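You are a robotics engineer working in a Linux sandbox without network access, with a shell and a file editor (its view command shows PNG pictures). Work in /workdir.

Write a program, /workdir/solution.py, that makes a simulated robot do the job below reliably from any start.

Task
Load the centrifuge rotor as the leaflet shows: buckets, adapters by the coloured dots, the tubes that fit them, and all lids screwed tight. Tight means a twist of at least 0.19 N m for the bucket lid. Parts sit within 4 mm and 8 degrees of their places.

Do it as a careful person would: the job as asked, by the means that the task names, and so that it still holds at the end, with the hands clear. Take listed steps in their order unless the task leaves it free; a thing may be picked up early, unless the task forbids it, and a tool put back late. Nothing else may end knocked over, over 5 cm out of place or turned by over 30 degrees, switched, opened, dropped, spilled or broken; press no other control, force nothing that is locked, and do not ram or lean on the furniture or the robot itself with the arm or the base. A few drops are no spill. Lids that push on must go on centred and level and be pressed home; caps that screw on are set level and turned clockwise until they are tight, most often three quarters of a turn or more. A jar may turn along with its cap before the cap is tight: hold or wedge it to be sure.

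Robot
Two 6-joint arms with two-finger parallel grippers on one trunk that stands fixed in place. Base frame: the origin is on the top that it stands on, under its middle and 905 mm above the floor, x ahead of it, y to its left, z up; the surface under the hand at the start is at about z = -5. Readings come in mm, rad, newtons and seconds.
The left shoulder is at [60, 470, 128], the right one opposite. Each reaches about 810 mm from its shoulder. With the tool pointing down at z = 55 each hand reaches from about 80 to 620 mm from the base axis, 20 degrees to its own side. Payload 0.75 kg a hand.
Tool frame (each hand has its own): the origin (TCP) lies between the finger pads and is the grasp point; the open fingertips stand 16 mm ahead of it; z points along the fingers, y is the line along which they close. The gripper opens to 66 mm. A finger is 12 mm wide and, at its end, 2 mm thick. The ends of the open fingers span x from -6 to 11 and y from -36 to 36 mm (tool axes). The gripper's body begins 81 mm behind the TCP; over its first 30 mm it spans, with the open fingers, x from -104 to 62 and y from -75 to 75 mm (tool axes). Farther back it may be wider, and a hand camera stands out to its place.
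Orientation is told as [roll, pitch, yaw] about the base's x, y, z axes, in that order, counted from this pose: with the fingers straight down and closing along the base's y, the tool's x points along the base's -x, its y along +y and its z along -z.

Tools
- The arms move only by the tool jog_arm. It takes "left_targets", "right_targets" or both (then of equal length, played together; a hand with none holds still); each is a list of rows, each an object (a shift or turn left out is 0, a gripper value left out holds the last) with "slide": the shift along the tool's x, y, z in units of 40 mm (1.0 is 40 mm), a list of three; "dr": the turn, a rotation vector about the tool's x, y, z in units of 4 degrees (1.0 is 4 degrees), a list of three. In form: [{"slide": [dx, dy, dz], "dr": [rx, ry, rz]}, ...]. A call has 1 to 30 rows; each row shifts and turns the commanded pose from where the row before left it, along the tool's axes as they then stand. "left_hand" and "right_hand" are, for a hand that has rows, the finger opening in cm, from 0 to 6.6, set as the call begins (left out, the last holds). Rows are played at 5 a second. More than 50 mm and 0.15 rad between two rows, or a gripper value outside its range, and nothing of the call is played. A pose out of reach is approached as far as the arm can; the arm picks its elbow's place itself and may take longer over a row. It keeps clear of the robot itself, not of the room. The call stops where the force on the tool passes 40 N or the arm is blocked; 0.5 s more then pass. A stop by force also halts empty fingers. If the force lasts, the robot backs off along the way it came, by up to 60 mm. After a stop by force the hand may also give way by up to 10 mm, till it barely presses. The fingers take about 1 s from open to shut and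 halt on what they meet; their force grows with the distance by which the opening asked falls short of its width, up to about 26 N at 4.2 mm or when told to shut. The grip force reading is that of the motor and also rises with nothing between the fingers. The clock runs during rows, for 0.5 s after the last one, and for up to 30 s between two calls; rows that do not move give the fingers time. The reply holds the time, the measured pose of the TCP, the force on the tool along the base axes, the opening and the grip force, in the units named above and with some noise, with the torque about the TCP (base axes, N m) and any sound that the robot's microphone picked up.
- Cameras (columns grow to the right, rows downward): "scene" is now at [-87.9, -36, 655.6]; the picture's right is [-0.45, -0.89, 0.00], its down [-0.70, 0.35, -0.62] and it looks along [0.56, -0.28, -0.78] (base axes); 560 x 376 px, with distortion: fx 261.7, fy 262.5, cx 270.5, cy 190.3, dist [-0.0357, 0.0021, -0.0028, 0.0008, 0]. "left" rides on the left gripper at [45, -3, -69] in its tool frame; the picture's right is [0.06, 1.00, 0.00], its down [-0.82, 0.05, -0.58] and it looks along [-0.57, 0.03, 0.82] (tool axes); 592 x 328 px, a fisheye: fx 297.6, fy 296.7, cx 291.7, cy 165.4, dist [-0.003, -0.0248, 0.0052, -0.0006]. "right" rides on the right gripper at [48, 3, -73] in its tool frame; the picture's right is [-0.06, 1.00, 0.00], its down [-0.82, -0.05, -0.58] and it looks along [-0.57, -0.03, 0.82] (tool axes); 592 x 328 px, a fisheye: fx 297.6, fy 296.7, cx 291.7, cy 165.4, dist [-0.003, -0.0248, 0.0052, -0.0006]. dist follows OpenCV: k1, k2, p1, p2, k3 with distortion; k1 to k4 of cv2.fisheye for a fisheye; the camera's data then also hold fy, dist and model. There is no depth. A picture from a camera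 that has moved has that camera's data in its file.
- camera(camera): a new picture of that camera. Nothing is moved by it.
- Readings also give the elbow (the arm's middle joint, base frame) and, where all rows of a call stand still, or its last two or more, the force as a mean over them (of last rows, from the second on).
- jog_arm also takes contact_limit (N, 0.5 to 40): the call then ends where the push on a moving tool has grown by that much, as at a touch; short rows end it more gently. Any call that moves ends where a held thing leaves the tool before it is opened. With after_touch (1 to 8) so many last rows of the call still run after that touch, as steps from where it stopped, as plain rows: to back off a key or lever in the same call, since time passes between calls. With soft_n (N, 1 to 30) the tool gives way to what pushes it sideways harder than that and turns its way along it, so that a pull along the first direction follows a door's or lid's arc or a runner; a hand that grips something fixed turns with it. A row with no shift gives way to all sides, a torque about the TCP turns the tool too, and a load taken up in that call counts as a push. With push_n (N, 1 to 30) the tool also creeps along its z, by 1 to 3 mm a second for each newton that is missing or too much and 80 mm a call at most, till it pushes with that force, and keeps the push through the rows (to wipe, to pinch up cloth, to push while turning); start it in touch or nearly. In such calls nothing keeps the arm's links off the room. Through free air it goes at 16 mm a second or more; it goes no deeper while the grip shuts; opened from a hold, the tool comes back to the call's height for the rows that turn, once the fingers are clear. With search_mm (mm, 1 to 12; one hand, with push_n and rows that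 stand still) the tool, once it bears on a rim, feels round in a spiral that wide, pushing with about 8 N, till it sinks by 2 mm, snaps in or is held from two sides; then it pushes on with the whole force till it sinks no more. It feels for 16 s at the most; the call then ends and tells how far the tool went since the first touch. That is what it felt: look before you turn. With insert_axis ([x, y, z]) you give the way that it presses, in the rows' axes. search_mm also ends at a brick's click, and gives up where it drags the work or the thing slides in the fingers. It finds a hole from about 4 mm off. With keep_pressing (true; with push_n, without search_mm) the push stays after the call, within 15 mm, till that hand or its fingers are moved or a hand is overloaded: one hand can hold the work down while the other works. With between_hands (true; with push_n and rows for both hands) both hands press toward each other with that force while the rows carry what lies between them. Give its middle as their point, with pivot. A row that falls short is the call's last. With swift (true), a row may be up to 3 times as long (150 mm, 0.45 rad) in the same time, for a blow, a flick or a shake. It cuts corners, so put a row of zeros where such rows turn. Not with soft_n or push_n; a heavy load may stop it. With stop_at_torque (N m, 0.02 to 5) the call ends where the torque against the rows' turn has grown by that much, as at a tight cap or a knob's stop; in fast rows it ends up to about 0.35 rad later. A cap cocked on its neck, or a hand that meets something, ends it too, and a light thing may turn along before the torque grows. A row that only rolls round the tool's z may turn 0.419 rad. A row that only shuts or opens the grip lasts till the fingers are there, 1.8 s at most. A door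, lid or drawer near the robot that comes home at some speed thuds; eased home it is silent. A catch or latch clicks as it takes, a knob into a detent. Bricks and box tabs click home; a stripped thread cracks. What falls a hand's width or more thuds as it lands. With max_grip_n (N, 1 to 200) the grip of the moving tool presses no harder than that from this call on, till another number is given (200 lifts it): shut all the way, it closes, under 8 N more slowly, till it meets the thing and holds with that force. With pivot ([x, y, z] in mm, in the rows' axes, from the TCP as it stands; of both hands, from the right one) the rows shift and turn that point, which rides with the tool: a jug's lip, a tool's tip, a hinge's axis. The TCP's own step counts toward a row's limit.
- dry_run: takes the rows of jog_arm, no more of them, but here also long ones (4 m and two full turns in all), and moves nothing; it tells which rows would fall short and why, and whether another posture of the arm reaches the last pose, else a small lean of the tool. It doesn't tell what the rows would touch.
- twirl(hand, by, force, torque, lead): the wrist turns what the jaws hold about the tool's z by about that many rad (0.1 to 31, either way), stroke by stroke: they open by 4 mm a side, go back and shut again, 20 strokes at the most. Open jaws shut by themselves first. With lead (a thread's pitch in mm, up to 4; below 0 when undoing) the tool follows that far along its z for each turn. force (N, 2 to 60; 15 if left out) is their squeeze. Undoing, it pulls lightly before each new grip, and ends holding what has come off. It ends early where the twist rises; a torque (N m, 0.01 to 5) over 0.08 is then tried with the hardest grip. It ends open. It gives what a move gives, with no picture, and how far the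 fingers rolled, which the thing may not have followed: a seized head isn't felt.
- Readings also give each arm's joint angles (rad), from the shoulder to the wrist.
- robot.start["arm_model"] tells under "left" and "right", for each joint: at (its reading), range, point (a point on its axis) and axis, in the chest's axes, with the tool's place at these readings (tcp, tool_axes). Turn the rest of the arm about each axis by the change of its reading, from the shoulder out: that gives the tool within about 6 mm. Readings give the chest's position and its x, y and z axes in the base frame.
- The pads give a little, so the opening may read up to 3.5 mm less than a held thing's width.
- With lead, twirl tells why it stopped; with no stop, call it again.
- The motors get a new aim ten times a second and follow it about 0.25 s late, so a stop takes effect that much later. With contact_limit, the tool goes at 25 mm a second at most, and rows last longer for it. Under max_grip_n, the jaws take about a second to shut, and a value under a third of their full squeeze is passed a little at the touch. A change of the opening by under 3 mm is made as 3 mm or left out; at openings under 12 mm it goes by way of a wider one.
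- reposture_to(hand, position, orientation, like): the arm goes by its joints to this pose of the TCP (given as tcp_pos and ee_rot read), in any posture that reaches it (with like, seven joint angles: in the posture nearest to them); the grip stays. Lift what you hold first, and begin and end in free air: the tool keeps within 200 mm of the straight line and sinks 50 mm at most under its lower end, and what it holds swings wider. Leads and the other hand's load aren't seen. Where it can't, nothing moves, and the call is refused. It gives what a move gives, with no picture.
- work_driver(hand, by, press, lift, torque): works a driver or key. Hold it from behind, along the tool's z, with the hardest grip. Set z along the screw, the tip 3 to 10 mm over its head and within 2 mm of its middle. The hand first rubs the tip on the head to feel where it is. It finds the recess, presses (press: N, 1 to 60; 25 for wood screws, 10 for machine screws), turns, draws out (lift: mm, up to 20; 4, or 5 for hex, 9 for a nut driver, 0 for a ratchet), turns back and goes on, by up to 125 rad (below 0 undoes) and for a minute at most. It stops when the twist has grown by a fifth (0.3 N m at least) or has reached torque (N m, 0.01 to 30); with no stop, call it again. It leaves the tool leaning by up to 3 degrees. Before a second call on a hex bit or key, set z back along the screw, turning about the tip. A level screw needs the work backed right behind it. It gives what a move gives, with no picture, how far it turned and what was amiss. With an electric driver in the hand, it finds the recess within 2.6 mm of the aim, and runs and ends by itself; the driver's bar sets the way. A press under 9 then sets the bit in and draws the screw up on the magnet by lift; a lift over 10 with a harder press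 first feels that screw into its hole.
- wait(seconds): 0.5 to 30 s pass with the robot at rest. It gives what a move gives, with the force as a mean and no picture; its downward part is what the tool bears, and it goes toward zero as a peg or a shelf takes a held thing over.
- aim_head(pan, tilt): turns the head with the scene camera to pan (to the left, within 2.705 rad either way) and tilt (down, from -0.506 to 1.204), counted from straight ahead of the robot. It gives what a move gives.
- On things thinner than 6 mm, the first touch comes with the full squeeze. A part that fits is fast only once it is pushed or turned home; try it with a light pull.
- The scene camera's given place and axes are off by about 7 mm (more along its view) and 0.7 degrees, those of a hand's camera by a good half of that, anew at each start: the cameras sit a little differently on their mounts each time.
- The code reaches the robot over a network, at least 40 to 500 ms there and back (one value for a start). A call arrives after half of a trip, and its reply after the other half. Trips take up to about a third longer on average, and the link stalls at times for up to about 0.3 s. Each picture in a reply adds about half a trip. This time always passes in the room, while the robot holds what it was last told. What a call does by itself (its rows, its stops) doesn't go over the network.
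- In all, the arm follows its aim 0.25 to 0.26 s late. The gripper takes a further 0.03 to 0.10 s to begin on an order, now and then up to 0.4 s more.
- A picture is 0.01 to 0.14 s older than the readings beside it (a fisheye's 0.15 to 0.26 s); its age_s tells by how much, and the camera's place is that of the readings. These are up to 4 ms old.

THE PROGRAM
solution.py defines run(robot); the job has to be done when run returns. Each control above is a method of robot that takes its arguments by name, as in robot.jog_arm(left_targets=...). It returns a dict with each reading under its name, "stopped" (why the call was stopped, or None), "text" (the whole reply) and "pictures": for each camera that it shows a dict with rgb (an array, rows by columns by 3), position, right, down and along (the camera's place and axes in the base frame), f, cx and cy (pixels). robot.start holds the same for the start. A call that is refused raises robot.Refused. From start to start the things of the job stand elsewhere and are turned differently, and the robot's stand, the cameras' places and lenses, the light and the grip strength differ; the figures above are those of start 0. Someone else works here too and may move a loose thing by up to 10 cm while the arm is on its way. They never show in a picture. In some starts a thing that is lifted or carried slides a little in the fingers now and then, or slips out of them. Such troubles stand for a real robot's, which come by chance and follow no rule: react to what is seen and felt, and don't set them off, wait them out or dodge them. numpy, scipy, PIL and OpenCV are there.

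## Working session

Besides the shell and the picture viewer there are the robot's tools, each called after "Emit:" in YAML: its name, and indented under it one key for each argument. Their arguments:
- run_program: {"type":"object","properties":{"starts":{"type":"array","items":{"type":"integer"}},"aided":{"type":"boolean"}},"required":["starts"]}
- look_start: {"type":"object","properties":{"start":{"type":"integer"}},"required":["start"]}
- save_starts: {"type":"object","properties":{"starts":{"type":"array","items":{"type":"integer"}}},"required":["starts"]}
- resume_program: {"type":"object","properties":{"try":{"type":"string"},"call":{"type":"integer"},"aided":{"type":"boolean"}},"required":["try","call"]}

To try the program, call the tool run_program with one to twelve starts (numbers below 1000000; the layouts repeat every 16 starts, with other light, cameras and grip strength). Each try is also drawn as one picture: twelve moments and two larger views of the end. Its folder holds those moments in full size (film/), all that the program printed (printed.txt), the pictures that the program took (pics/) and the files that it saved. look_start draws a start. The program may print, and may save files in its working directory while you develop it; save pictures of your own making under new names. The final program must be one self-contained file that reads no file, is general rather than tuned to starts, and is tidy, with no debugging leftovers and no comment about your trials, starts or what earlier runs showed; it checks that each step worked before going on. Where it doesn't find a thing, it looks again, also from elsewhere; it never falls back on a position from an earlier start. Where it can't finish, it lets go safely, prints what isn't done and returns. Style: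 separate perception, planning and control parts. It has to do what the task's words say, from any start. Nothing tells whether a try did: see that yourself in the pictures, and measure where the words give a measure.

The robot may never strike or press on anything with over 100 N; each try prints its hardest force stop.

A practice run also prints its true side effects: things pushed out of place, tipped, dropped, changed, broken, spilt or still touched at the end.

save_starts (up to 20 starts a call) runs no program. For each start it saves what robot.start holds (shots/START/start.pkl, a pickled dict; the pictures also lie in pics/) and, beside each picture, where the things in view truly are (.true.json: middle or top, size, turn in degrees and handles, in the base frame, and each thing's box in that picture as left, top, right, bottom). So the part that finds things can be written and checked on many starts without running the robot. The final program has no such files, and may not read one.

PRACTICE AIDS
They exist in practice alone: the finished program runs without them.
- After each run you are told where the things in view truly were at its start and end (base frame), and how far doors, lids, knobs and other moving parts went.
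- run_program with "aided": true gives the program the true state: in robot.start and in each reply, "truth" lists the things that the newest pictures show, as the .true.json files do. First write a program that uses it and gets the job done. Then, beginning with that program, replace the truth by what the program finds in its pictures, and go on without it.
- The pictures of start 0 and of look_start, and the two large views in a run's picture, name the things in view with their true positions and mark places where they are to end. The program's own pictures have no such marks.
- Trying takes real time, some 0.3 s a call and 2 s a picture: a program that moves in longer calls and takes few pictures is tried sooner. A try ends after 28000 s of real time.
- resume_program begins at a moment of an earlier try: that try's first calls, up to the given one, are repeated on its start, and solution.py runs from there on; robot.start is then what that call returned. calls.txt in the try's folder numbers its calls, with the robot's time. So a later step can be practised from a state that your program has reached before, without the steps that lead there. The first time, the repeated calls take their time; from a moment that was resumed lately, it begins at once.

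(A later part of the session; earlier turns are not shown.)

View /workdir/runs/034_start1013/film.png

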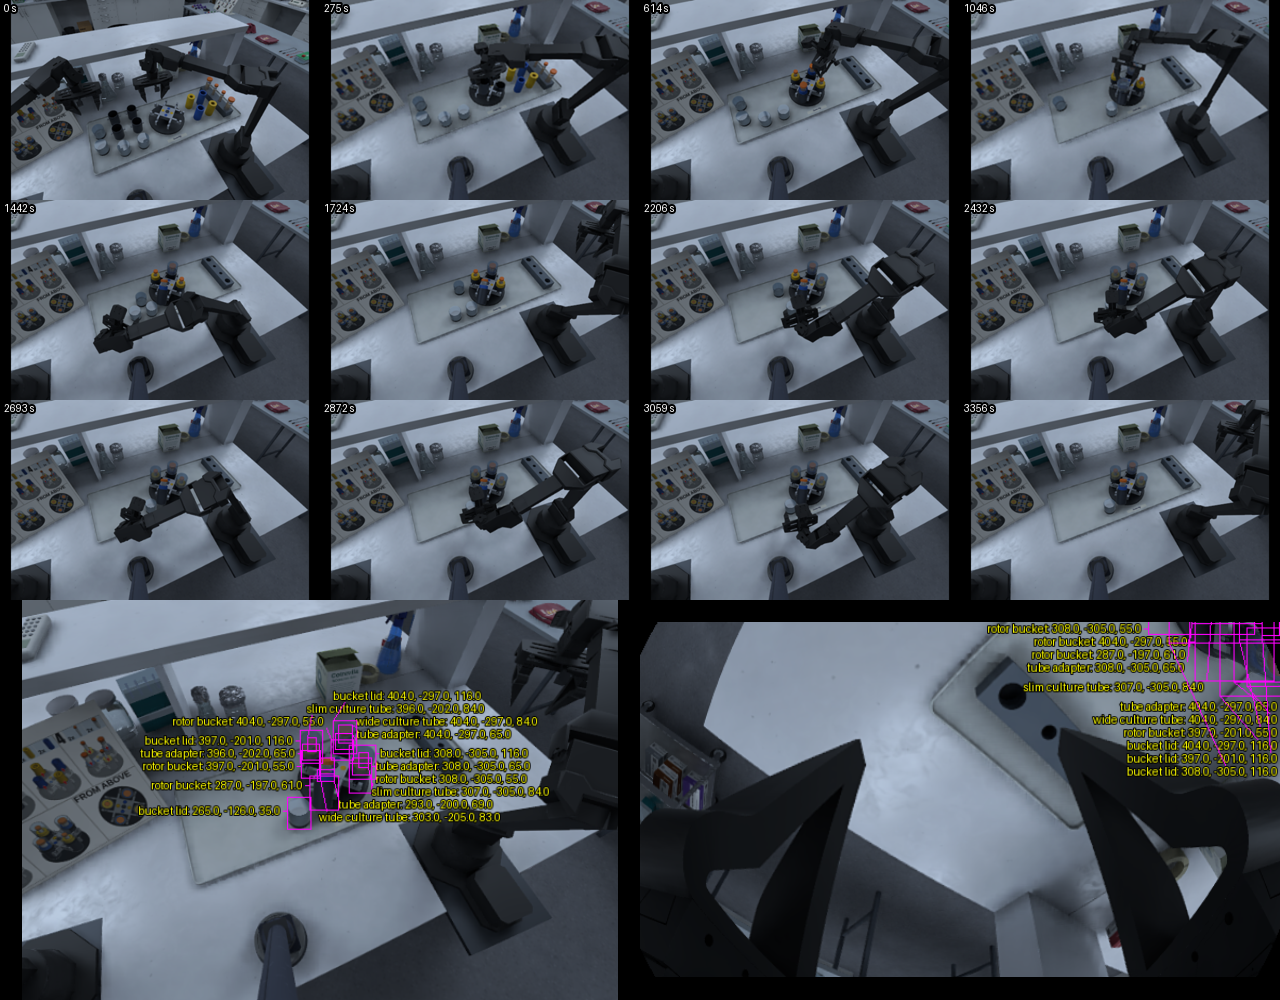

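```bash
cd /workdir; ls src dev; wc -l src/*
```

```text
dev:
base0.py
ctl0.py
e1.py
e2.py
e3.py
e4.py
e5.py
ed.py
fitfing.py
fitgeo.py
fitgeo2.py
fr1.py
fr2.py
fr3.py
fr4.py
fr5.py
fr6.py
harness.py
hit.py
kin0.py
kinfit.py
kinfit2.py
lagdata.py
lib.py
mk0.py
mock.py
mockall.sh
mont.py
moves.py
prof1.py
regress.py
regsum.py
ringfit.py
show.py
slides.py
slot.py
t_against.py
t_case.py
t_claim.py
t_claim2.py
t_filter.py
t_hand.py
t_late.py
t_mockfail.py
t_mockfail2.py
t_pins.py
t_pins2.py
t_plan.py
t_prop.py
t_right.py
t_rise.py
t_rise2.py
t_rise3.py
t_route.py
t_search.py
t_survey.py
t_swung.py
t_swung2.py
t_swung3.py
t_thresh.py
t_tube.py
tr.sh
twists.py
v0.py
v1.py
x_drop.py
x_fric.py
x_fric2.py
x_lifted.py
x_stop.py

src:
a_geometry.py
b_parts.py
c_perception.py
d_planning.py
e_control.py
f_job.py
   154 src/a_geometry.py
   194 src/b_parts.py
   633 src/c_perception.py
   435 src/d_planning.py
   213 src/e_control.py
   551 src/f_job.py
  2180 total
```

```bash
cd /workdir && cat src/f_job.py | sed -n 1,420p
```

```text
# ======================================================================================
# The job
# ======================================================================================

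# The hand's swing, tilt and lean for each picture of the calibration.
CALIBRATION_STANCES = ((0, 0, 0), (0.5, 0.4, 0.2), (1.5, -0.2, -0.2), (2.5, 0.1, 0.1), (1.2, 0.25, 0.3),
                       (0, -0.35, 0), (-1.2, 0.25, -0.3), (-2.5, 0.1, -0.1), (-1.5, -0.2, 0.2), (-0.4, 0.5, -0.2))
TIGHT_TORQUE = 0.36     # N m as read: the 0.19 that is asked for, the wrist's friction and a margin
LEAST_TURN, MOST_TURN = 1.5 * np.pi, 6 * np.pi      # between which a lid that is on its thread gets tight
FORK_HOLD = 9.5         # how far a bucket may be lifted before its pins can leave the fork
MOST_SWING = 0.1
MOST_STEPS = 90
SIDESTEPS = (shift(y=1.5), shift(y=-1.5), shift(x=1.5), shift(x=-1.5))


class Loader:
    """Does the steps of the leaflet in their order and checks each."""

    def __init__(self, robot):
        self.link = Link(robot)
        self.arms = {side: Arm(self.link, side) for side in SHOULDERS}
        self.head = HeadRig()
        rigs = {side: arm.rig for side, arm in self.arms.items()}
        self.world = World([self.head, *rigs.values()])
        self.planner = Planner(self.world, rigs)
        self.active = None
        self.slots = []

    @property
    def rotor(self):
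        return self.world.things[0]

    # ---- getting about

    def travel(self, arm, goal, opening=None):
        """Take the hand and its load to the goal, over all that is in between."""
        points = hand_points(arm.opening if arm.load else FULL_OPENING)
        if arm.load:
            points = np.vstack([points, apply(inverse(arm.tool) @ arm.load.pose, part_points(arm.load))])
        route = self.planner.route(arm.side, arm.tool, goal, points, [arm.load])
        if not route:
            via = self.planner.resting_pose(arm.side, -0.6, 270)
            legs = [self.planner.route(arm.side, *ends, points, [arm.load]) for ends in ((arm.tool, via), (via, goal))]
            if not all(legs):
                raise Setback(f"there is no free way for the {arm.side} arm")
            route = legs[0] + legs[1]
        arm.follow(route, **({f"{arm.side}_hand": opening / 10} if opening else {}))

    def park(self, arm):
        self.travel(arm, self.planner.resting_pose(arm.side, -0.3, 295))
        self.travel(arm, self.planner.resting_pose(arm.side, 0.7, 295))

    def activate(self, side):
        """Make this the arm that works, with the other out of its way."""
        arm = self.arms.get(side)
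        if self.active and self.active is not arm:
            self.park(self.active)
        self.active = arm
        return arm

    # ---- looking

    def head_view(self, pan, tilt):
        self.link.call("aim_head", pan=float(pan), tilt=float(tilt))
        return self.scene_view()

    def scene_view(self):
        picture = self.link.picture("scene")
        view = View(picture, self.head, given_pose(picture))
        if self.active:
            view.blank(self.active.rig.body(self.active.joints))
        return view

    def survey(self):
        """Find the rotor and all parts with the scene camera."""
        pan, _ = self.link.readings["head pan, tilt"]
        for turn, tilt in ((0, 1.0), (-0.35, 0.9), (0.35, 0.9), (0, 0.75)):
            view = self.head_view(pan + turn, tilt)
            for kind, count in WANTED.items():
                missing = count - len(self.world.of_kind(kind))
                if missing and (kind == "rotor" or self.world.things):
                    spots = (spots_around(np.array([335, 0]), 185, 520, 8) if kind == "rotor"
                             else spots_around(self.rotor.middle, 220, 460, 4))
                    for pose in self.world.search(view, kind, spots)[:missing]:
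                        self.world.loosen_resting(self.world.add(kind, pose), 20)
            self.world.observe(view)
            if len(self.world.things) == sum(WANTED.values()):
                break
        if len(self.world.things) < sum(WANTED.values()) / 2:
            raise Unfinished("the tray with the rotor is not found")
        for thing in self.world.things[1:]:
            self.world.widen([thing], [4, 4, 0, 0, 0, 0.15])
        self.planner.map_tray()
        for kind, count in WANTED.items():
            for _ in range(count - len(self.world.of_kind(kind))):
                self.world.add(kind, self.rotor.pose).lose()
        self.slots = [Slot(self.rotor, quarter) for quarter in range(4)]

    def calibrate(self, arm):
        """Look at the things from many sides to learn where the arm and its camera truly are."""
        rotor, *parts = self.world.things
        parts.sort(key=lambda part: (part.kind == "lid", abs(norm(part.middle - arm.rig.shoulder) - 380)))
        targets = [rotor.middle + UP * 50] + [part.middle for part in parts]
        good = 0
        self.travel(arm, self.planner.resting_pose(arm.side, -0.3, 295))
        for stance in CALIBRATION_STANCES:
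            tool = self.planner.viewpoint(arm.side, targets, *stance)
            if tool is not None:
                self.travel(arm, tool)
                good += max(self.world.observe(arm.view()).values(), default=0) > 0.7
        arm.calibrated = good >= 5

    def employ(self, side):
        """Make this the arm that works, with a fresh try at its calibration if that failed before."""
        arm = self.activate(side)
        if not arm.calibrated:
            self.calibrate(arm)
        if not arm.calibrated:
            raise Setback(f"the {arm.side} camera does not see the things where they should be")
        return arm

    def look_at(self, target, swing=0.0):
        """Bring a hand's camera over the target; gives that arm, or None if it is out of reach."""
        for side in sorted(self.arms, key=lambda side: norm(SHOULDERS[side] - target)):
            tool = self.planner.viewpoint(side, [target], swing)
            if tool is not None:
                arm = self.employ(side)
                self.travel(arm, tool, FULL_OPENING)
                return arm
        return None

    def locate(self, arm, part, doubt):
        """Look closely at a loose part; tells whether it is where it is thought to be."""
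        view, before = arm.view(), part.pose
        self.world.loosen_resting(part, doubt)
        match = self.world.observe(view, [part]).get(part, 0)
        turns = look_alikes(part.kind, part.pose) @ inverse(part.pose)
        if part.astray and not part.lost and self.world.reconsider(view, [part], turns):
            self.world.loosen_resting(part, 2)
            match = self.world.observe(view, [part]).get(part, 0)
        if part.kind == "bucket" and match > 0.4:
            self.world.aim_pins(view, part)
            self.world.loosen_resting(part, 1)
            match = self.world.observe(view).get(part, 0)
        if match < 0.5:
            part.pose = before
            part.lose()
        elif slant(part.pose) < 0.2 and part.pose[2, 3] < 12:
            part.home = rested(part.kind, part.pose)
        return not part.lost

    def inspect_load(self, arm, pins=False):
        """See how the part sits in the fingers; tells whether it is seen there."""
        part = arm.load
        if not arm.has_hold_of(part):
            raise Setback(f"the {part.kind} is not in the fingers")
        view = arm.view()
        self.world.reconsider(view, [part], slips(part.kind, arm.pinch))
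        self.world.loosen(part, [0.7, 1, 2, 0.012, 0.012, 0.02], arm.pinch)
        seen = self.world.observe(view, [part]).get(part, 0) > World.MATCH
        if seen and pins:
            self.world.aim_pins(view, part)
        return seen

    def inspect_slot(self, arm, slot):
        """See how the parts in a slot sit; tells how well the uppermost matches the picture."""
        view, top = arm.view(), slot.parts[-1]
        self.world.widen(self.loaded(), np.array([0.1, 0.1, 0, 0, 0, 0.001]) * (10 if top.kind == "lid" else 1))
        swings = [slot.swung_to(angle, side) for angle, side in grid(np.radians(np.arange(-40, 41, 2)), (-1, 0, 1))]
        self.world.reconsider(view, slot.parts, swings, least_support=0)
        self.world.widen(slot.parts, [0.6, 0.8, 0.3, 0.004, 0.012, 0.01], slot.pins)
        return self.world.observe(view, [top]).get(top, 0)

    # ---- finding things again

    def find_rotor(self):
        """Follow the rotor, with all that is in it, to where it has been moved."""
        self.activate(None)
        rotor, loaded = self.rotor, self.loaded()
        poses = self.world.search(self.scene_view(), "rotor", spots_around(rotor.middle, 160, 160, 8))
        if not poses:
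            raise Unfinished("the rotor is not found again")
        pose = poses[0] @ spin(np.pi * (poses[0][:3, 0] @ rotor.pose[:3, 0] < 0))
        self.world.move(loaded, pose @ inverse(rotor.pose))
        rotor.misses = 0
        for swing in (1.0, -1.0):
            arm = self.look_at(rotor.middle + UP * 50, swing)
            if arm:
                self.world.widen(loaded, [5, 5, 0, 0, 0, 0.05])
                self.world.observe(arm.view(), [rotor])

    def find_in_slot(self, part, slot):
        """Tells whether a part that was lost over the slot has fallen in, wholly or part of the way."""
        for swing in (0.0, 1.2, -1.2):
            arm = self.look_at(apply(slot.frame, UP * 100), swing)
            if arm:
                place, part.misses, part.sunk = slot.seat(part.kind), 0, 0
                part.pose = place @ spin(bearing((inverse(place) @ part.pose)[:, 0]))
                lifts = [shift(z=height) for height in np.arange(0, HANDLING[part.kind].mouth + 3, 3)]
                self.world.reconsider(arm.view(), [part], lifts)
                if self.locate(arm, part, 2):
                    if part.kind != "lid" and norm(offset(part.pose, place)[:3]) < 5:
                        self.seat(part, slot)
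                    return True
        return False

    def confirm(self, part):
        """Look at a part from each of its ends; tells whether it is truly there."""
        looks, beyond = 0, (10 if part.is_tube else 75) * part.pose[:3, 2] * (1 - UP)
        for end in (1, -1):
            arm = self.look_at(part.middle + end * beyond, 0.5 * end)
            if arm and not self.locate(arm, part, 4):
                return False
            looks += bool(arm)
        if not looks:
            part.lose()
        return not part.lost

    def find_on_bench(self, part):
        """Search with the scene camera, then look closely wherever the part may be; tells whether it is found."""
        self.activate(None)
        last, part.sunk = np.r_[part.middle[:2], 40], Thing(part.kind).sunk
        spots = self.planner.bench_spots(last, 450, 5)
        sightings = self.world.search(self.scene_view(), part.kind, spots, WAYS_TO_REST)
        targets = [np.r_[apply(pose, UP * np.mean(part.shape.coloured))[:2], 40] for pose in sightings[:3]]
        for target in targets + [last] + self.planner.lookouts(last):
            arm, spots = self.look_at(target), self.planner.bench_spots(target, 170, 4)
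            if arm is None:
                continue
            for pose in self.world.search(arm.view(), part.kind, spots, WAYS_TO_REST)[:2]:
                part.pose, part.misses = pose, 0
                if self.confirm(part):
                    return True
        return False

    def find_again(self, part):
        """Seek a lost part, first in the slot that it was last over, then all about."""
        for slot in self.slots:
            if part in slot.parts:
                self.unseat(slot)
            if slot.wanted == part.kind and norm(offset(part.pose, slot.frame)[:2]) < 20:
                if self.find_in_slot(part, slot):
                    return
        if not self.find_on_bench(part):
            raise Unfinished(f"a {part.kind} is not found")

    # ---- handling

    def take(self, arm, move):
        """Grip the part and lift it; tells False if it stands otherwise than the move was planned for."""
        part, handling = move.part, HANDLING[move.part.kind]
        held, planned = grasp(part.kind, move.take, move.tilt), part.pose
        self.travel(arm, part.pose @ held @ shift(z=-HOVER), opening_round(part.kind, part.pose))
        if not self.locate(arm, part, 7):
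            return False
        moved = offset(part.pose, planned)
        if norm(moved[:3]) > 20 or norm(moved[3:]) > 0.35:
            return False
        arm.straight(part.pose @ held @ shift(z=-handling.depth - 17), 7)
        if not self.locate(arm, part, 2):
            raise Setback(f"the {part.kind} is not where it was")
        if not arm.settle(part.pose @ held, 1.8, 2.0):
            raise Setback(f"the fingers do not get round the {part.kind}")
        arm.hold(part)
        arm.straight(shift(z=50 if part.is_tube else 25) @ arm.tool, 7)
        part.sunk, lifted = 0, part.top
        if not self.inspect_load(arm, pins=part.kind == "bucket"):
            raise Setback(f"the {part.kind} is not seen in the fingers")
        if abs(move.tilt) < 0.65 and lifted[2] - part.top[2] > handling.depth:
            raise Setback(f"the {part.kind} has slid to the fingertips")
        return True

    def tool_for(self, arm, move, height):
        """The tool's pose that has its load at this height above the move's place."""
        held = inverse(arm.load.pose) @ arm.tool
        heading = move.take if move.slot and arm.load.kind == "bucket" else bearing(held[:, 1]) - np.pi / 2
        return shift(z=height) @ move.place @ spin(move.put - heading) @ held

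    def lower(self, arm, move, height):
        """Lower the load to this height above its place; tells whether it got there unhindered."""
        arm.descend(self.tool_for(arm, move, height))
        short = offset(arm.load.pose, move.place)[2] - max(height, 0)
        if height < 0:
            return short < (3.2 if move.slot and move.part.kind == "lid" else 5)
        return short < (1.5 if arm.pressing else 4)

    def line_up(self, arm, move, high, low):
        """Come down from the one height to the other till the load hangs right above its place."""
        for tolerance in (0.9, 1.2, 1.6, 2.2):
            arm.straight(self.tool_for(arm, move, (high + low) / 2))
            if self.inspect_load(arm):
                if move.slot and self.rotor.misses:
                    raise Setback("the rotor is not seen where it was")
                arm.straight(self.tool_for(arm, move, low))
                if norm(offset(arm.load.pose, move.place)[:2]) < tolerance:
                    return
            arm.straight(self.tool_for(arm, move, high), 7)
        raise Setback(f"the {arm.load.kind} does not come over its place")

    def let_go(self, arm):
        arm.release(opening_round(arm.load.kind, arm.load.pose))
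        arm.back_off(45)

    def set_down(self, arm, move):
        """Leave the load on the tray, or a tube in its hole of the rack."""
        part, racked = move.part, move.part.is_tube and slant(move.spot) < 0.5
        self.travel(arm, self.tool_for(arm, move, 22 + RACK_TOP * racked))
        if racked:
            self.line_up(arm, move, RACK_TOP + 22, RACK_TOP)
            if not all(self.lower(arm, move, height) for height in (28, 18, 8)):
                raise Setback("the tube does not go into the rack")
        else:
            self.inspect_load(arm)
            self.lower(arm, move, 8)
        self.lower(arm, move, -1)
        part.pose, part.sunk = rested(part.kind, part.pose), Thing(part.kind).sunk
        part.astray |= slant(move.spot) > 0.5
        self.let_go(arm)
        if self.locate(arm, part, 3) and slant(part.pose) < 0.2:
            part.pose, part.astray = rested(part.kind, part.pose), False

    def loaded(self):
        """The rotor and all that is in it."""
        return [self.rotor] + [part for slot in self.slots for part in slot.parts]

    def seat(self, part, slot):
        """Take the part as sitting in the slot, with the play that it has there."""
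        place = slot.seat(part.kind)
        part.pose = place @ spin(bearing((inverse(place) @ part.pose)[:, 0]))
        part.seated, part.astray, part.sunk = True, False, HANDLING[part.kind].mouth * (part.kind != "lid")
        self.world.loosen(part, [0.8, 0.8, 0.3, 0.008, 0.008, 0.02], shift(*part.middle))
        if part not in slot.parts:
            slot.parts.append(part)

    def unseat(self, slot):
        """Take the slot's top part as loose again."""
        part, slot.turned, slot.tight = slot.parts.pop(), 0.0, False
        part.seated, part.astray = False, True

    def leave(self, arm, slot):
        """Let go of the part in the slot, and see that it stays there; of a lid, the next grip tells that."""
        part = arm.load
        self.seat(part, slot)
        self.let_go(arm)
        if self.inspect_slot(arm, slot) < 0.5 and part.kind != "lid":
            part.lose()

    def insert(self, arm, move):
        """Put the load into its slot; a lid also gets its first stroke."""
        part, mouth = move.part, HANDLING[move.part.kind].mouth
        if part.kind == "lid":
            heights = (-1, -3)
            self.travel(arm, self.tool_for(arm, move, 68))
            self.inspect_load(arm)
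            if not self.lower(arm, move, 45) or not self.lower(arm, move, mouth + 22):
                raise Setback("the lid does not pass over the tube")
        else:
            heights = (mouth - 5, mouth - 15, mouth / 2 - 8, 8, -1.5)
            self.travel(arm, self.tool_for(arm, move, mouth + 22))
        for move.tweak in (shift(),) + (spin(0.14), spin(-0.14)) * (part.kind == "bucket") + SIDESTEPS:
            self.line_up(arm, move, mouth + 22, mouth + 3)
            if all(self.lower(arm, move, height) for height in heights):
                break
            arm.straight(self.tool_for(arm, move, mouth + 22), 7)
        else:
            raise Setback(f"the {part.kind} does not go in")
        if part.kind == "lid":
            part.seated = True
            move.slot.parts.append(part)
            self.screw(arm, move.slot, press=2.5)
        self.leave(arm, move.slot)

    def screw(self, arm, slot, press):
        """Turn the gripped lid clockwise for one stroke, or till it is tight."""
        lid = arm.load
        path = self.planner.helix(arm.side, lid, shift(z=-press) @ arm.tool, TURN_STEP)
        done, wary = 0, 0
        while done < len(path) - 3 and not slot.tight and arm.has_hold_of(lid):
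            if wary or arm.twist > TIGHT_TORQUE / 2:
                done, wary = done + 1, max(wary - 1, 0)
                arm.creep(path[done - 1], path[done])
                slot.tight = arm.twist > TIGHT_TORQUE
            else:
                wary = 10 * bool(arm.bear_along(path[done + 3:done + 80:3], stop_at_torque=0.2))
                done = max(np.argmin([abs(arm.rig.joints(pose)[5] - arm.joints[5]) for pose in path]), done + 1)
            slot.lifted |= offset(arm.tool, path[done])[2] > press + FORK_HOLD
        if slot.tight and slot.turned + done * TURN_STEP < LEAST_TURN:
            # A lid that binds so soon sits cocked.
            slot.tight = False
            arm.bear_along(path[done::-3])
        else:
            slot.turned += done * TURN_STEP

    def grip_in_slot(self, slot, plan):
        """Grip the slot's top part with the arm and the grasp that the plan gives."""
        part = slot.parts[-1]
        found = plan(slot, sorted(self.arms, key=lambda side: self.arms[side] is not self.active))
        if found is None:
            raise Unfinished(f"a {part.kind} in the rotor is out of reach")
        arm, held = self.employ(found[0]), found[1]
        self.travel(arm, eased(arm.rig, part.pose @ held @ shift(z=-45)), HANDLING[part.kind].opening)
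        planned = part.top
        self.inspect_slot(arm, slot)
        if self.rotor.misses or norm(part.top - planned) > 10:
            raise Setback(f"the rotor's {part.kind} is not seen where it was")
        arm.straight(eased(arm.rig, part.pose @ held @ shift(z=-25)))
        if not arm.settle(part.pose @ held, 2.0, 3.0):
            raise Setback(f"the fingers do not get round the {part.kind}")
        arm.hold(part)
        return arm

    def tighten(self, slot):
        """Turn the slot's lid on by a stroke; one that finds no thread is to be put on anew."""
        arm = self.grip_in_slot(slot, self.planner.stroke)
        self.screw(arm, slot, press=1.0)
        self.leave(arm, slot)
        if slot.turned > MOST_TURN and not slot.tight:
            self.unseat(slot)

    def straighten(self, slot):
```

```bash
cd /workdir && sed -n 420,560p src/f_job.py; cat src/e_control.py
```

```text
    def straighten(self, slot):
        """Swing the slot's bucket back upright."""
        arm = self.grip_in_slot(slot, self.planner.handle)
        motion = slot.swung_to(0)
        arm.straight(motion @ arm.tool, touching=True)
        self.world.move(slot.parts[:-1], motion)
        self.leave(arm, slot)

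    # ---- the order of work

    def next_move(self):
        """The next move of the leaflet's present step; a part astray and the hardest slot come first."""
        level = min(len(slot.parts) for slot in self.slots)
        slots = [slot for slot in self.slots if len(slot.parts) == level]
        loose = [part for part in self.world.things if not part.seated]
        side_costs = {side: 0.12 * (arm is not self.active) + 0.2 * (not arm.calibrated)
                      for side, arm in self.arms.items()}
        for parts in ([part for part in loose if part.astray], loose):
            moves = [move for slot in slots if (move := self.planner.best_move(slot, parts, side_costs))]
            if moves:
                return max(moves, key=lambda move: move.cost)
        raise Unfinished("no move is left that would bring the job on")

    def carry_out(self, move):
        """Do the move; it counts as a failure unless it comes to its end."""
        arm = self.employ(move.side)
        self.planner.failures.append(move)
        if self.take(arm, move):
            (self.insert if move.slot else self.set_down)(arm, move)
            self.planner.failures.pop()

    def advance(self):
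        """Do the one thing that is due next."""
        self.world.observe(self.scene_view())
        lost = [thing for thing in self.world.things if thing.lost]
        swung = [slot for slot in self.slots if abs(slot.swing) > MOST_SWING]
        slack = [slot for slot in self.slots if not slot.wanted and not slot.tight]
        if self.rotor.lost:
            self.find_rotor()
        elif lost:
            self.find_again(lost[0])
        elif swung:
            self.straighten(swung[0])
        elif slack:
            self.tighten(slack[0])
        else:
            self.carry_out(self.next_move())

    def recover(self):
        """After a setback, empty the hand safely and draw it clear."""
        arm = self.active
        part = arm and arm.load
        if part and not part.seated and not arm.has_hold_of(part):
            part.lose()
            arm.release(arm.opening)
            arm.back_off(45)
        elif part and not part.seated:
            move = self.planner.way_back(arm.side, part, arm.tool)
            if move is None:
                raise Unfinished(f"there is no place to leave the {part.kind}")
            self.set_down(arm, move)
        elif part:
            self.let_go(arm)
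        elif arm:
            with suppress(Setback):
                arm.back_off(30)

    def prepare(self):
        """Clear the scene camera's view, find the things and calibrate both arms."""
        for arm in self.arms.values():
            self.park(arm)
        self.survey()
        for side in sorted(SHOULDERS, key=lambda side: -norm(SHOULDERS[side] - self.rotor.middle)):
            with suppress(Setback):
                self.calibrate(self.activate(side))

    def left_to_do(self):
        """What is still amiss, in words."""
        amiss = [] if self.slots else ["the rotor is not loaded"]
        for slot in self.slots:
            if slot.wanted:
                amiss.append(f"place {slot.quarter + 1} lacks its " + ", ".join(slot.kinds[len(slot.parts):]))
            elif not slot.tight:
                amiss.append(f"the lid of place {slot.quarter + 1} is not tight")
            elif slot.lifted:
                amiss.append(f"the bucket of place {slot.quarter + 1} was lifted and may have left its fork")
            elif abs(slot.swing) > MOST_SWING:
                amiss.append(f"the bucket of place {slot.quarter + 1} hangs askew")
        return amiss

    def load(self):
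        """Go on step by step till all is done, recovering from setbacks."""
        troubles = 0
        for _ in range(MOST_STEPS):
            try:
                if troubles:
                    self.recover()
                if not self.left_to_do():
                    return
                self.advance()
                troubles = 0
            except Setback:
                troubles += 1
                if troubles > 7:
                    raise
        raise Unfinished("too many steps have gone wrong")

    def withdraw(self):
        """Leave what is still held on whatever is below it, and take the hands away."""
        arm = self.active
        if arm and arm.load:
            with suppress(Setback, Unfinished):
                self.recover()
        with suppress(Setback):
            if arm and arm.load:
                lowest = apply(arm.load.pose, part_points(arm.load))[:, 2].min()
                arm.attempt(between(arm.rig, arm.tool, shift(z=-lowest) @ arm.tool, 4), contact_limit=25)
                self.let_go(arm)
            self.activate(None)


def run(robot):
    loader = Loader(robot)
    try:
        loader.prepare()
        loader.load()
    except (Setback, Unfinished) as trouble:
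        print(f"Not done, because {trouble}:", "; ".join(loader.left_to_do()))
    else:
        print("The rotor is loaded and all four lids are tight.")
    finally:
        loader.withdraw()
# ======================================================================================
# Control
# ======================================================================================


class Setback(Exception):
    """A step did not work out; it may be tried again."""


class Unfinished(Exception):
    """The job cannot be carried on."""


def given_pose(picture):
    """The camera's pose as the robot gives it."""
    u, _, v = np.linalg.svd(np.array([picture["right"], picture["down"], picture["along"]]).T)
    return make_pose(u @ v, picture["position"])


class Link:
    """Calls the robot and keeps its newest readings."""

    def __init__(self, robot):
        self.robot = robot
        self.readings = dict(robot.start)

    def call(self, name, **arguments):
        try:
            reply = getattr(self.robot, name)(**arguments)
        except self.robot.Refused as refusal:
            raise Setback(f"{name} was refused: {refusal}") from refusal
        self.readings.update(reply)
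        return reply

    def picture(self, camera):
        return self.call("camera", camera=camera)["pictures"][camera]


def joint_give(joints):
    """How far the joints sag from their command, and how far friction holds them back from it."""
    load = (norm(apply(forward(joints), -UP * HAND_LENGTH / 2)[:2]) - 120) / 300
    return (np.array([0, 20 * load, 7, 0, 0, 0]) * 1e-3,
            np.array([2.8, 9 + 10 * load, 7.5, 3.2, 4.3, 3.4]) * 1e-3)


def command_for(joints, drag):
    """The command that holds the joints here; drag tells which way it pulls each, from -1 to 1."""
    sag, band = joint_give(joints)
    return joints - sag + drag * band


def rows_between(start, end):
    """Rows that take the commanded joint angles from the start to the end."""
    step = offset(inverse(forward(start)) @ forward(end), np.eye(4))
    if norm(step[:3]) > 45 or norm(step[3:]) > 0.145:
        return rows_between(start, (start + end) / 2) + rows_between((start + end) / 2, end)
    return [{"slide": (step[:3] / 40).tolist(), "dr": (np.degrees(step[3:]) / 4).tolist()}]


class Arm:
    """Moves one arm through true tool poses, leading each joint by its sag and friction."""
    LEAST_STEP = np.array([1.0, 2.0, 1.2, 1.5, 1.2, 2.5]) * 1e-3
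    BEARING_DOWN = np.array([-1, 1.25, -1, -1, -1, -1])     # the least drag on each joint

    def __init__(self, link, side):
        self.link, self.side = link, side
        mount = inverse(self._read_tool()) @ given_pose(link.picture(side))
        self.rig = HandRig(SHOULDERS[side], mount)
        self.drag = np.zeros(6)
        self.load = None
        self.calibrated = False

    def reading(self, name):
        return np.array(self.link.readings[f"{self.side}_{name}"], float)

    def _read_tool(self):
        rotation = Rotation.from_euler("xyz", self.reading("ee_rot")).as_matrix() @ DOWN
        return make_pose(rotation, self.reading("tcp_pos"))

    @property
    def joints(self):
        return backward(shift(*-self.rig.shoulder) @ self._read_tool())

    @property
    def tool(self):
        return self.rig.tool(self.joints)

    @property
    def opening(self):
        return float(self.reading("grip_width"))

    @property
    def twist(self):
        """The torque against a clockwise turn of the tool."""
        return -self.reading("wrist_torque") @ self._read_tool()[:3, 2]

    @property
    def pressing(self):
        """Whether the tool bears on something below it, by more than friction can feign."""
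        return self.reading("wrist_force")[2] > 11

    @property
    def pinch(self):
        """The frame in the middle of the grip on the load, with the tool's axes."""
        height = apply(inverse(self.load.pose) @ self.tool, (2, 0, 5))[2]
        return make_pose(self.tool[:3, :3], apply(self.load.pose, UP * min(height, self.load.shape.height - 5)))

    def view(self):
        return View(self.link.picture(self.side), self.rig, self.joints, self.opening)

    def _jog(self, rows, **options):
        """Play the rows; tells why the robot stopped early, if it did."""
        for first in range(0, len(rows), 30):
            before = self.tool
            reply = self.link.call("jog_arm", **{f"{self.side}_targets": rows[first:first + 30]}, **options)
            if self.load:
                self.load.pose = self.tool @ inverse(before) @ self.load.pose
            if reply["stopped"]:
                return reply["stopped"]
        return None

    def _command(self, commands, **options):
        """Take the commanded joint angles through these; tells why the robot stopped early, if it did."""
        rows = [row for pair in zip(commands, commands[1:]) for row in rows_between(*pair)]
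        stopped = self._jog(rows + [{}, {}], **options)
        sag, band = joint_give(self.joints)
        self.drag = ((self.joints if stopped else commands[-1]) - self.joints + sag) / band
        return stopped

    def creep(self, start, end):
        """Add the small step between two poses to the command, without jolting the joints by a new lead."""
        command = command_for(self.joints, self.drag)
        self._command([command, command + self.rig.joints(end) - self.rig.joints(start)])

    def attempt(self, poses, touching=False, least_drag=-1, **options):
        """Follow the poses; tells why the robot stopped early, if it did."""
        start = aim = self.joints
        path = np.array([self.rig.joints(pose) for pose in poses])
        commands, drag = [command_for(start, self.drag)], np.clip(self.drag, -0.5, 0.5)
        for index, joints in enumerate(path):
            ahead = path[index:] - aim
            far = np.abs(ahead) > self.LEAST_STEP
            drag = np.where(far.any(0), np.sign(ahead[far.argmax(0), range(6)]), drag)
            aim = np.where((np.abs(drag) == 1) & ((joints - aim) * drag > 0), joints, aim)
            commands.append(command_for(aim, np.maximum(drag, least_drag)))
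        if "stop_at_torque" in options:
            # The robot watches the torque about the axis of the first row, so that row only rolls.
            commands.insert(1, np.r_[commands[0][:5], commands[1][5]])
        stopped = self._command(commands, **options)
        if not (touching or stopped):
            moved = np.abs(self.joints - start) > 2 * self.LEAST_STEP
            self.drag = np.clip(np.where(moved, (self.drag + drag) / 2, self.drag), -1.1, 1.1)
        return stopped

    def bear_along(self, poses, **options):
        """Attempt the poses with the shoulder bearing down throughout, so that the load is never lifted."""
        return self.attempt(poses, touching=True, least_drag=self.BEARING_DOWN, **options)

    def follow(self, poses, **options):
        stopped = self.attempt(poses, **options)
        if stopped:
            raise Setback(f"the {self.side} arm stopped: {stopped}")

    def straight(self, goal, step=5.0, **options):
        """Go straight to the goal; gives the step by which the tool misses it."""
        if not self.rig.reaches(goal, -0.1):
            raise Setback(f"the {self.side} arm does not reach that far")
        self.follow(between(self.rig, self.tool, goal, step), **options)
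        return offset(self.tool, goal)

    def settle(self, goal, sideways, upward):
        """Go to the goal and correct the rest till it is about within these bounds; tells whether it is."""
        for slack in (1, 1.2, 1.5, 1.8, 2):
            miss = self.straight(goal)
            if norm(miss[:2]) < slack * sideways and abs(miss[2]) < slack * upward:
                return True
            if self.pressing and miss[2] > 4:
                break
        return False

    def descend(self, goal):
        """Go down toward the goal, and push on once if it is only friction that holds the tool up."""
        if self.straight(goal, touching=True)[2] > 3.5 and not self.pressing:
            self.drag = np.clip(self.drag, -1.1, 1.1)
            self.straight(goal, touching=True)

    def grip(self, opening):
        self._jog([{}], **{f"{self.side}_hand": opening / 10})

    def has_hold_of(self, part):
        """Whether the fingers stand as far apart as the part is wide."""
        return any(-4.5 < self.opening - 2 * radius < 4 for _, _, radius in part.shape.barrels[:2])

    def hold(self, part):
        """Shut the fingers on the part, which centres it between them."""
        self.grip(0)
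        if not self.has_hold_of(part):
            self.grip(opening_round(part.kind, part.pose))
            part.lose()
            raise Setback(f"the fingers missed the {part.kind}")
        aside = apply(inverse(self.tool), part.top)[1]
        part.pose = shift(*-aside * self.tool[:3, 1]) @ part.pose
        self.load, part.held = part, True

    def release(self, opening):
        if self.load:
            self.load.held, self.load = False, None
        self.grip(opening)

    def back_off(self, distance):
        self.straight(eased(self.rig, self.tool @ shift(z=-distance)), 8)
```

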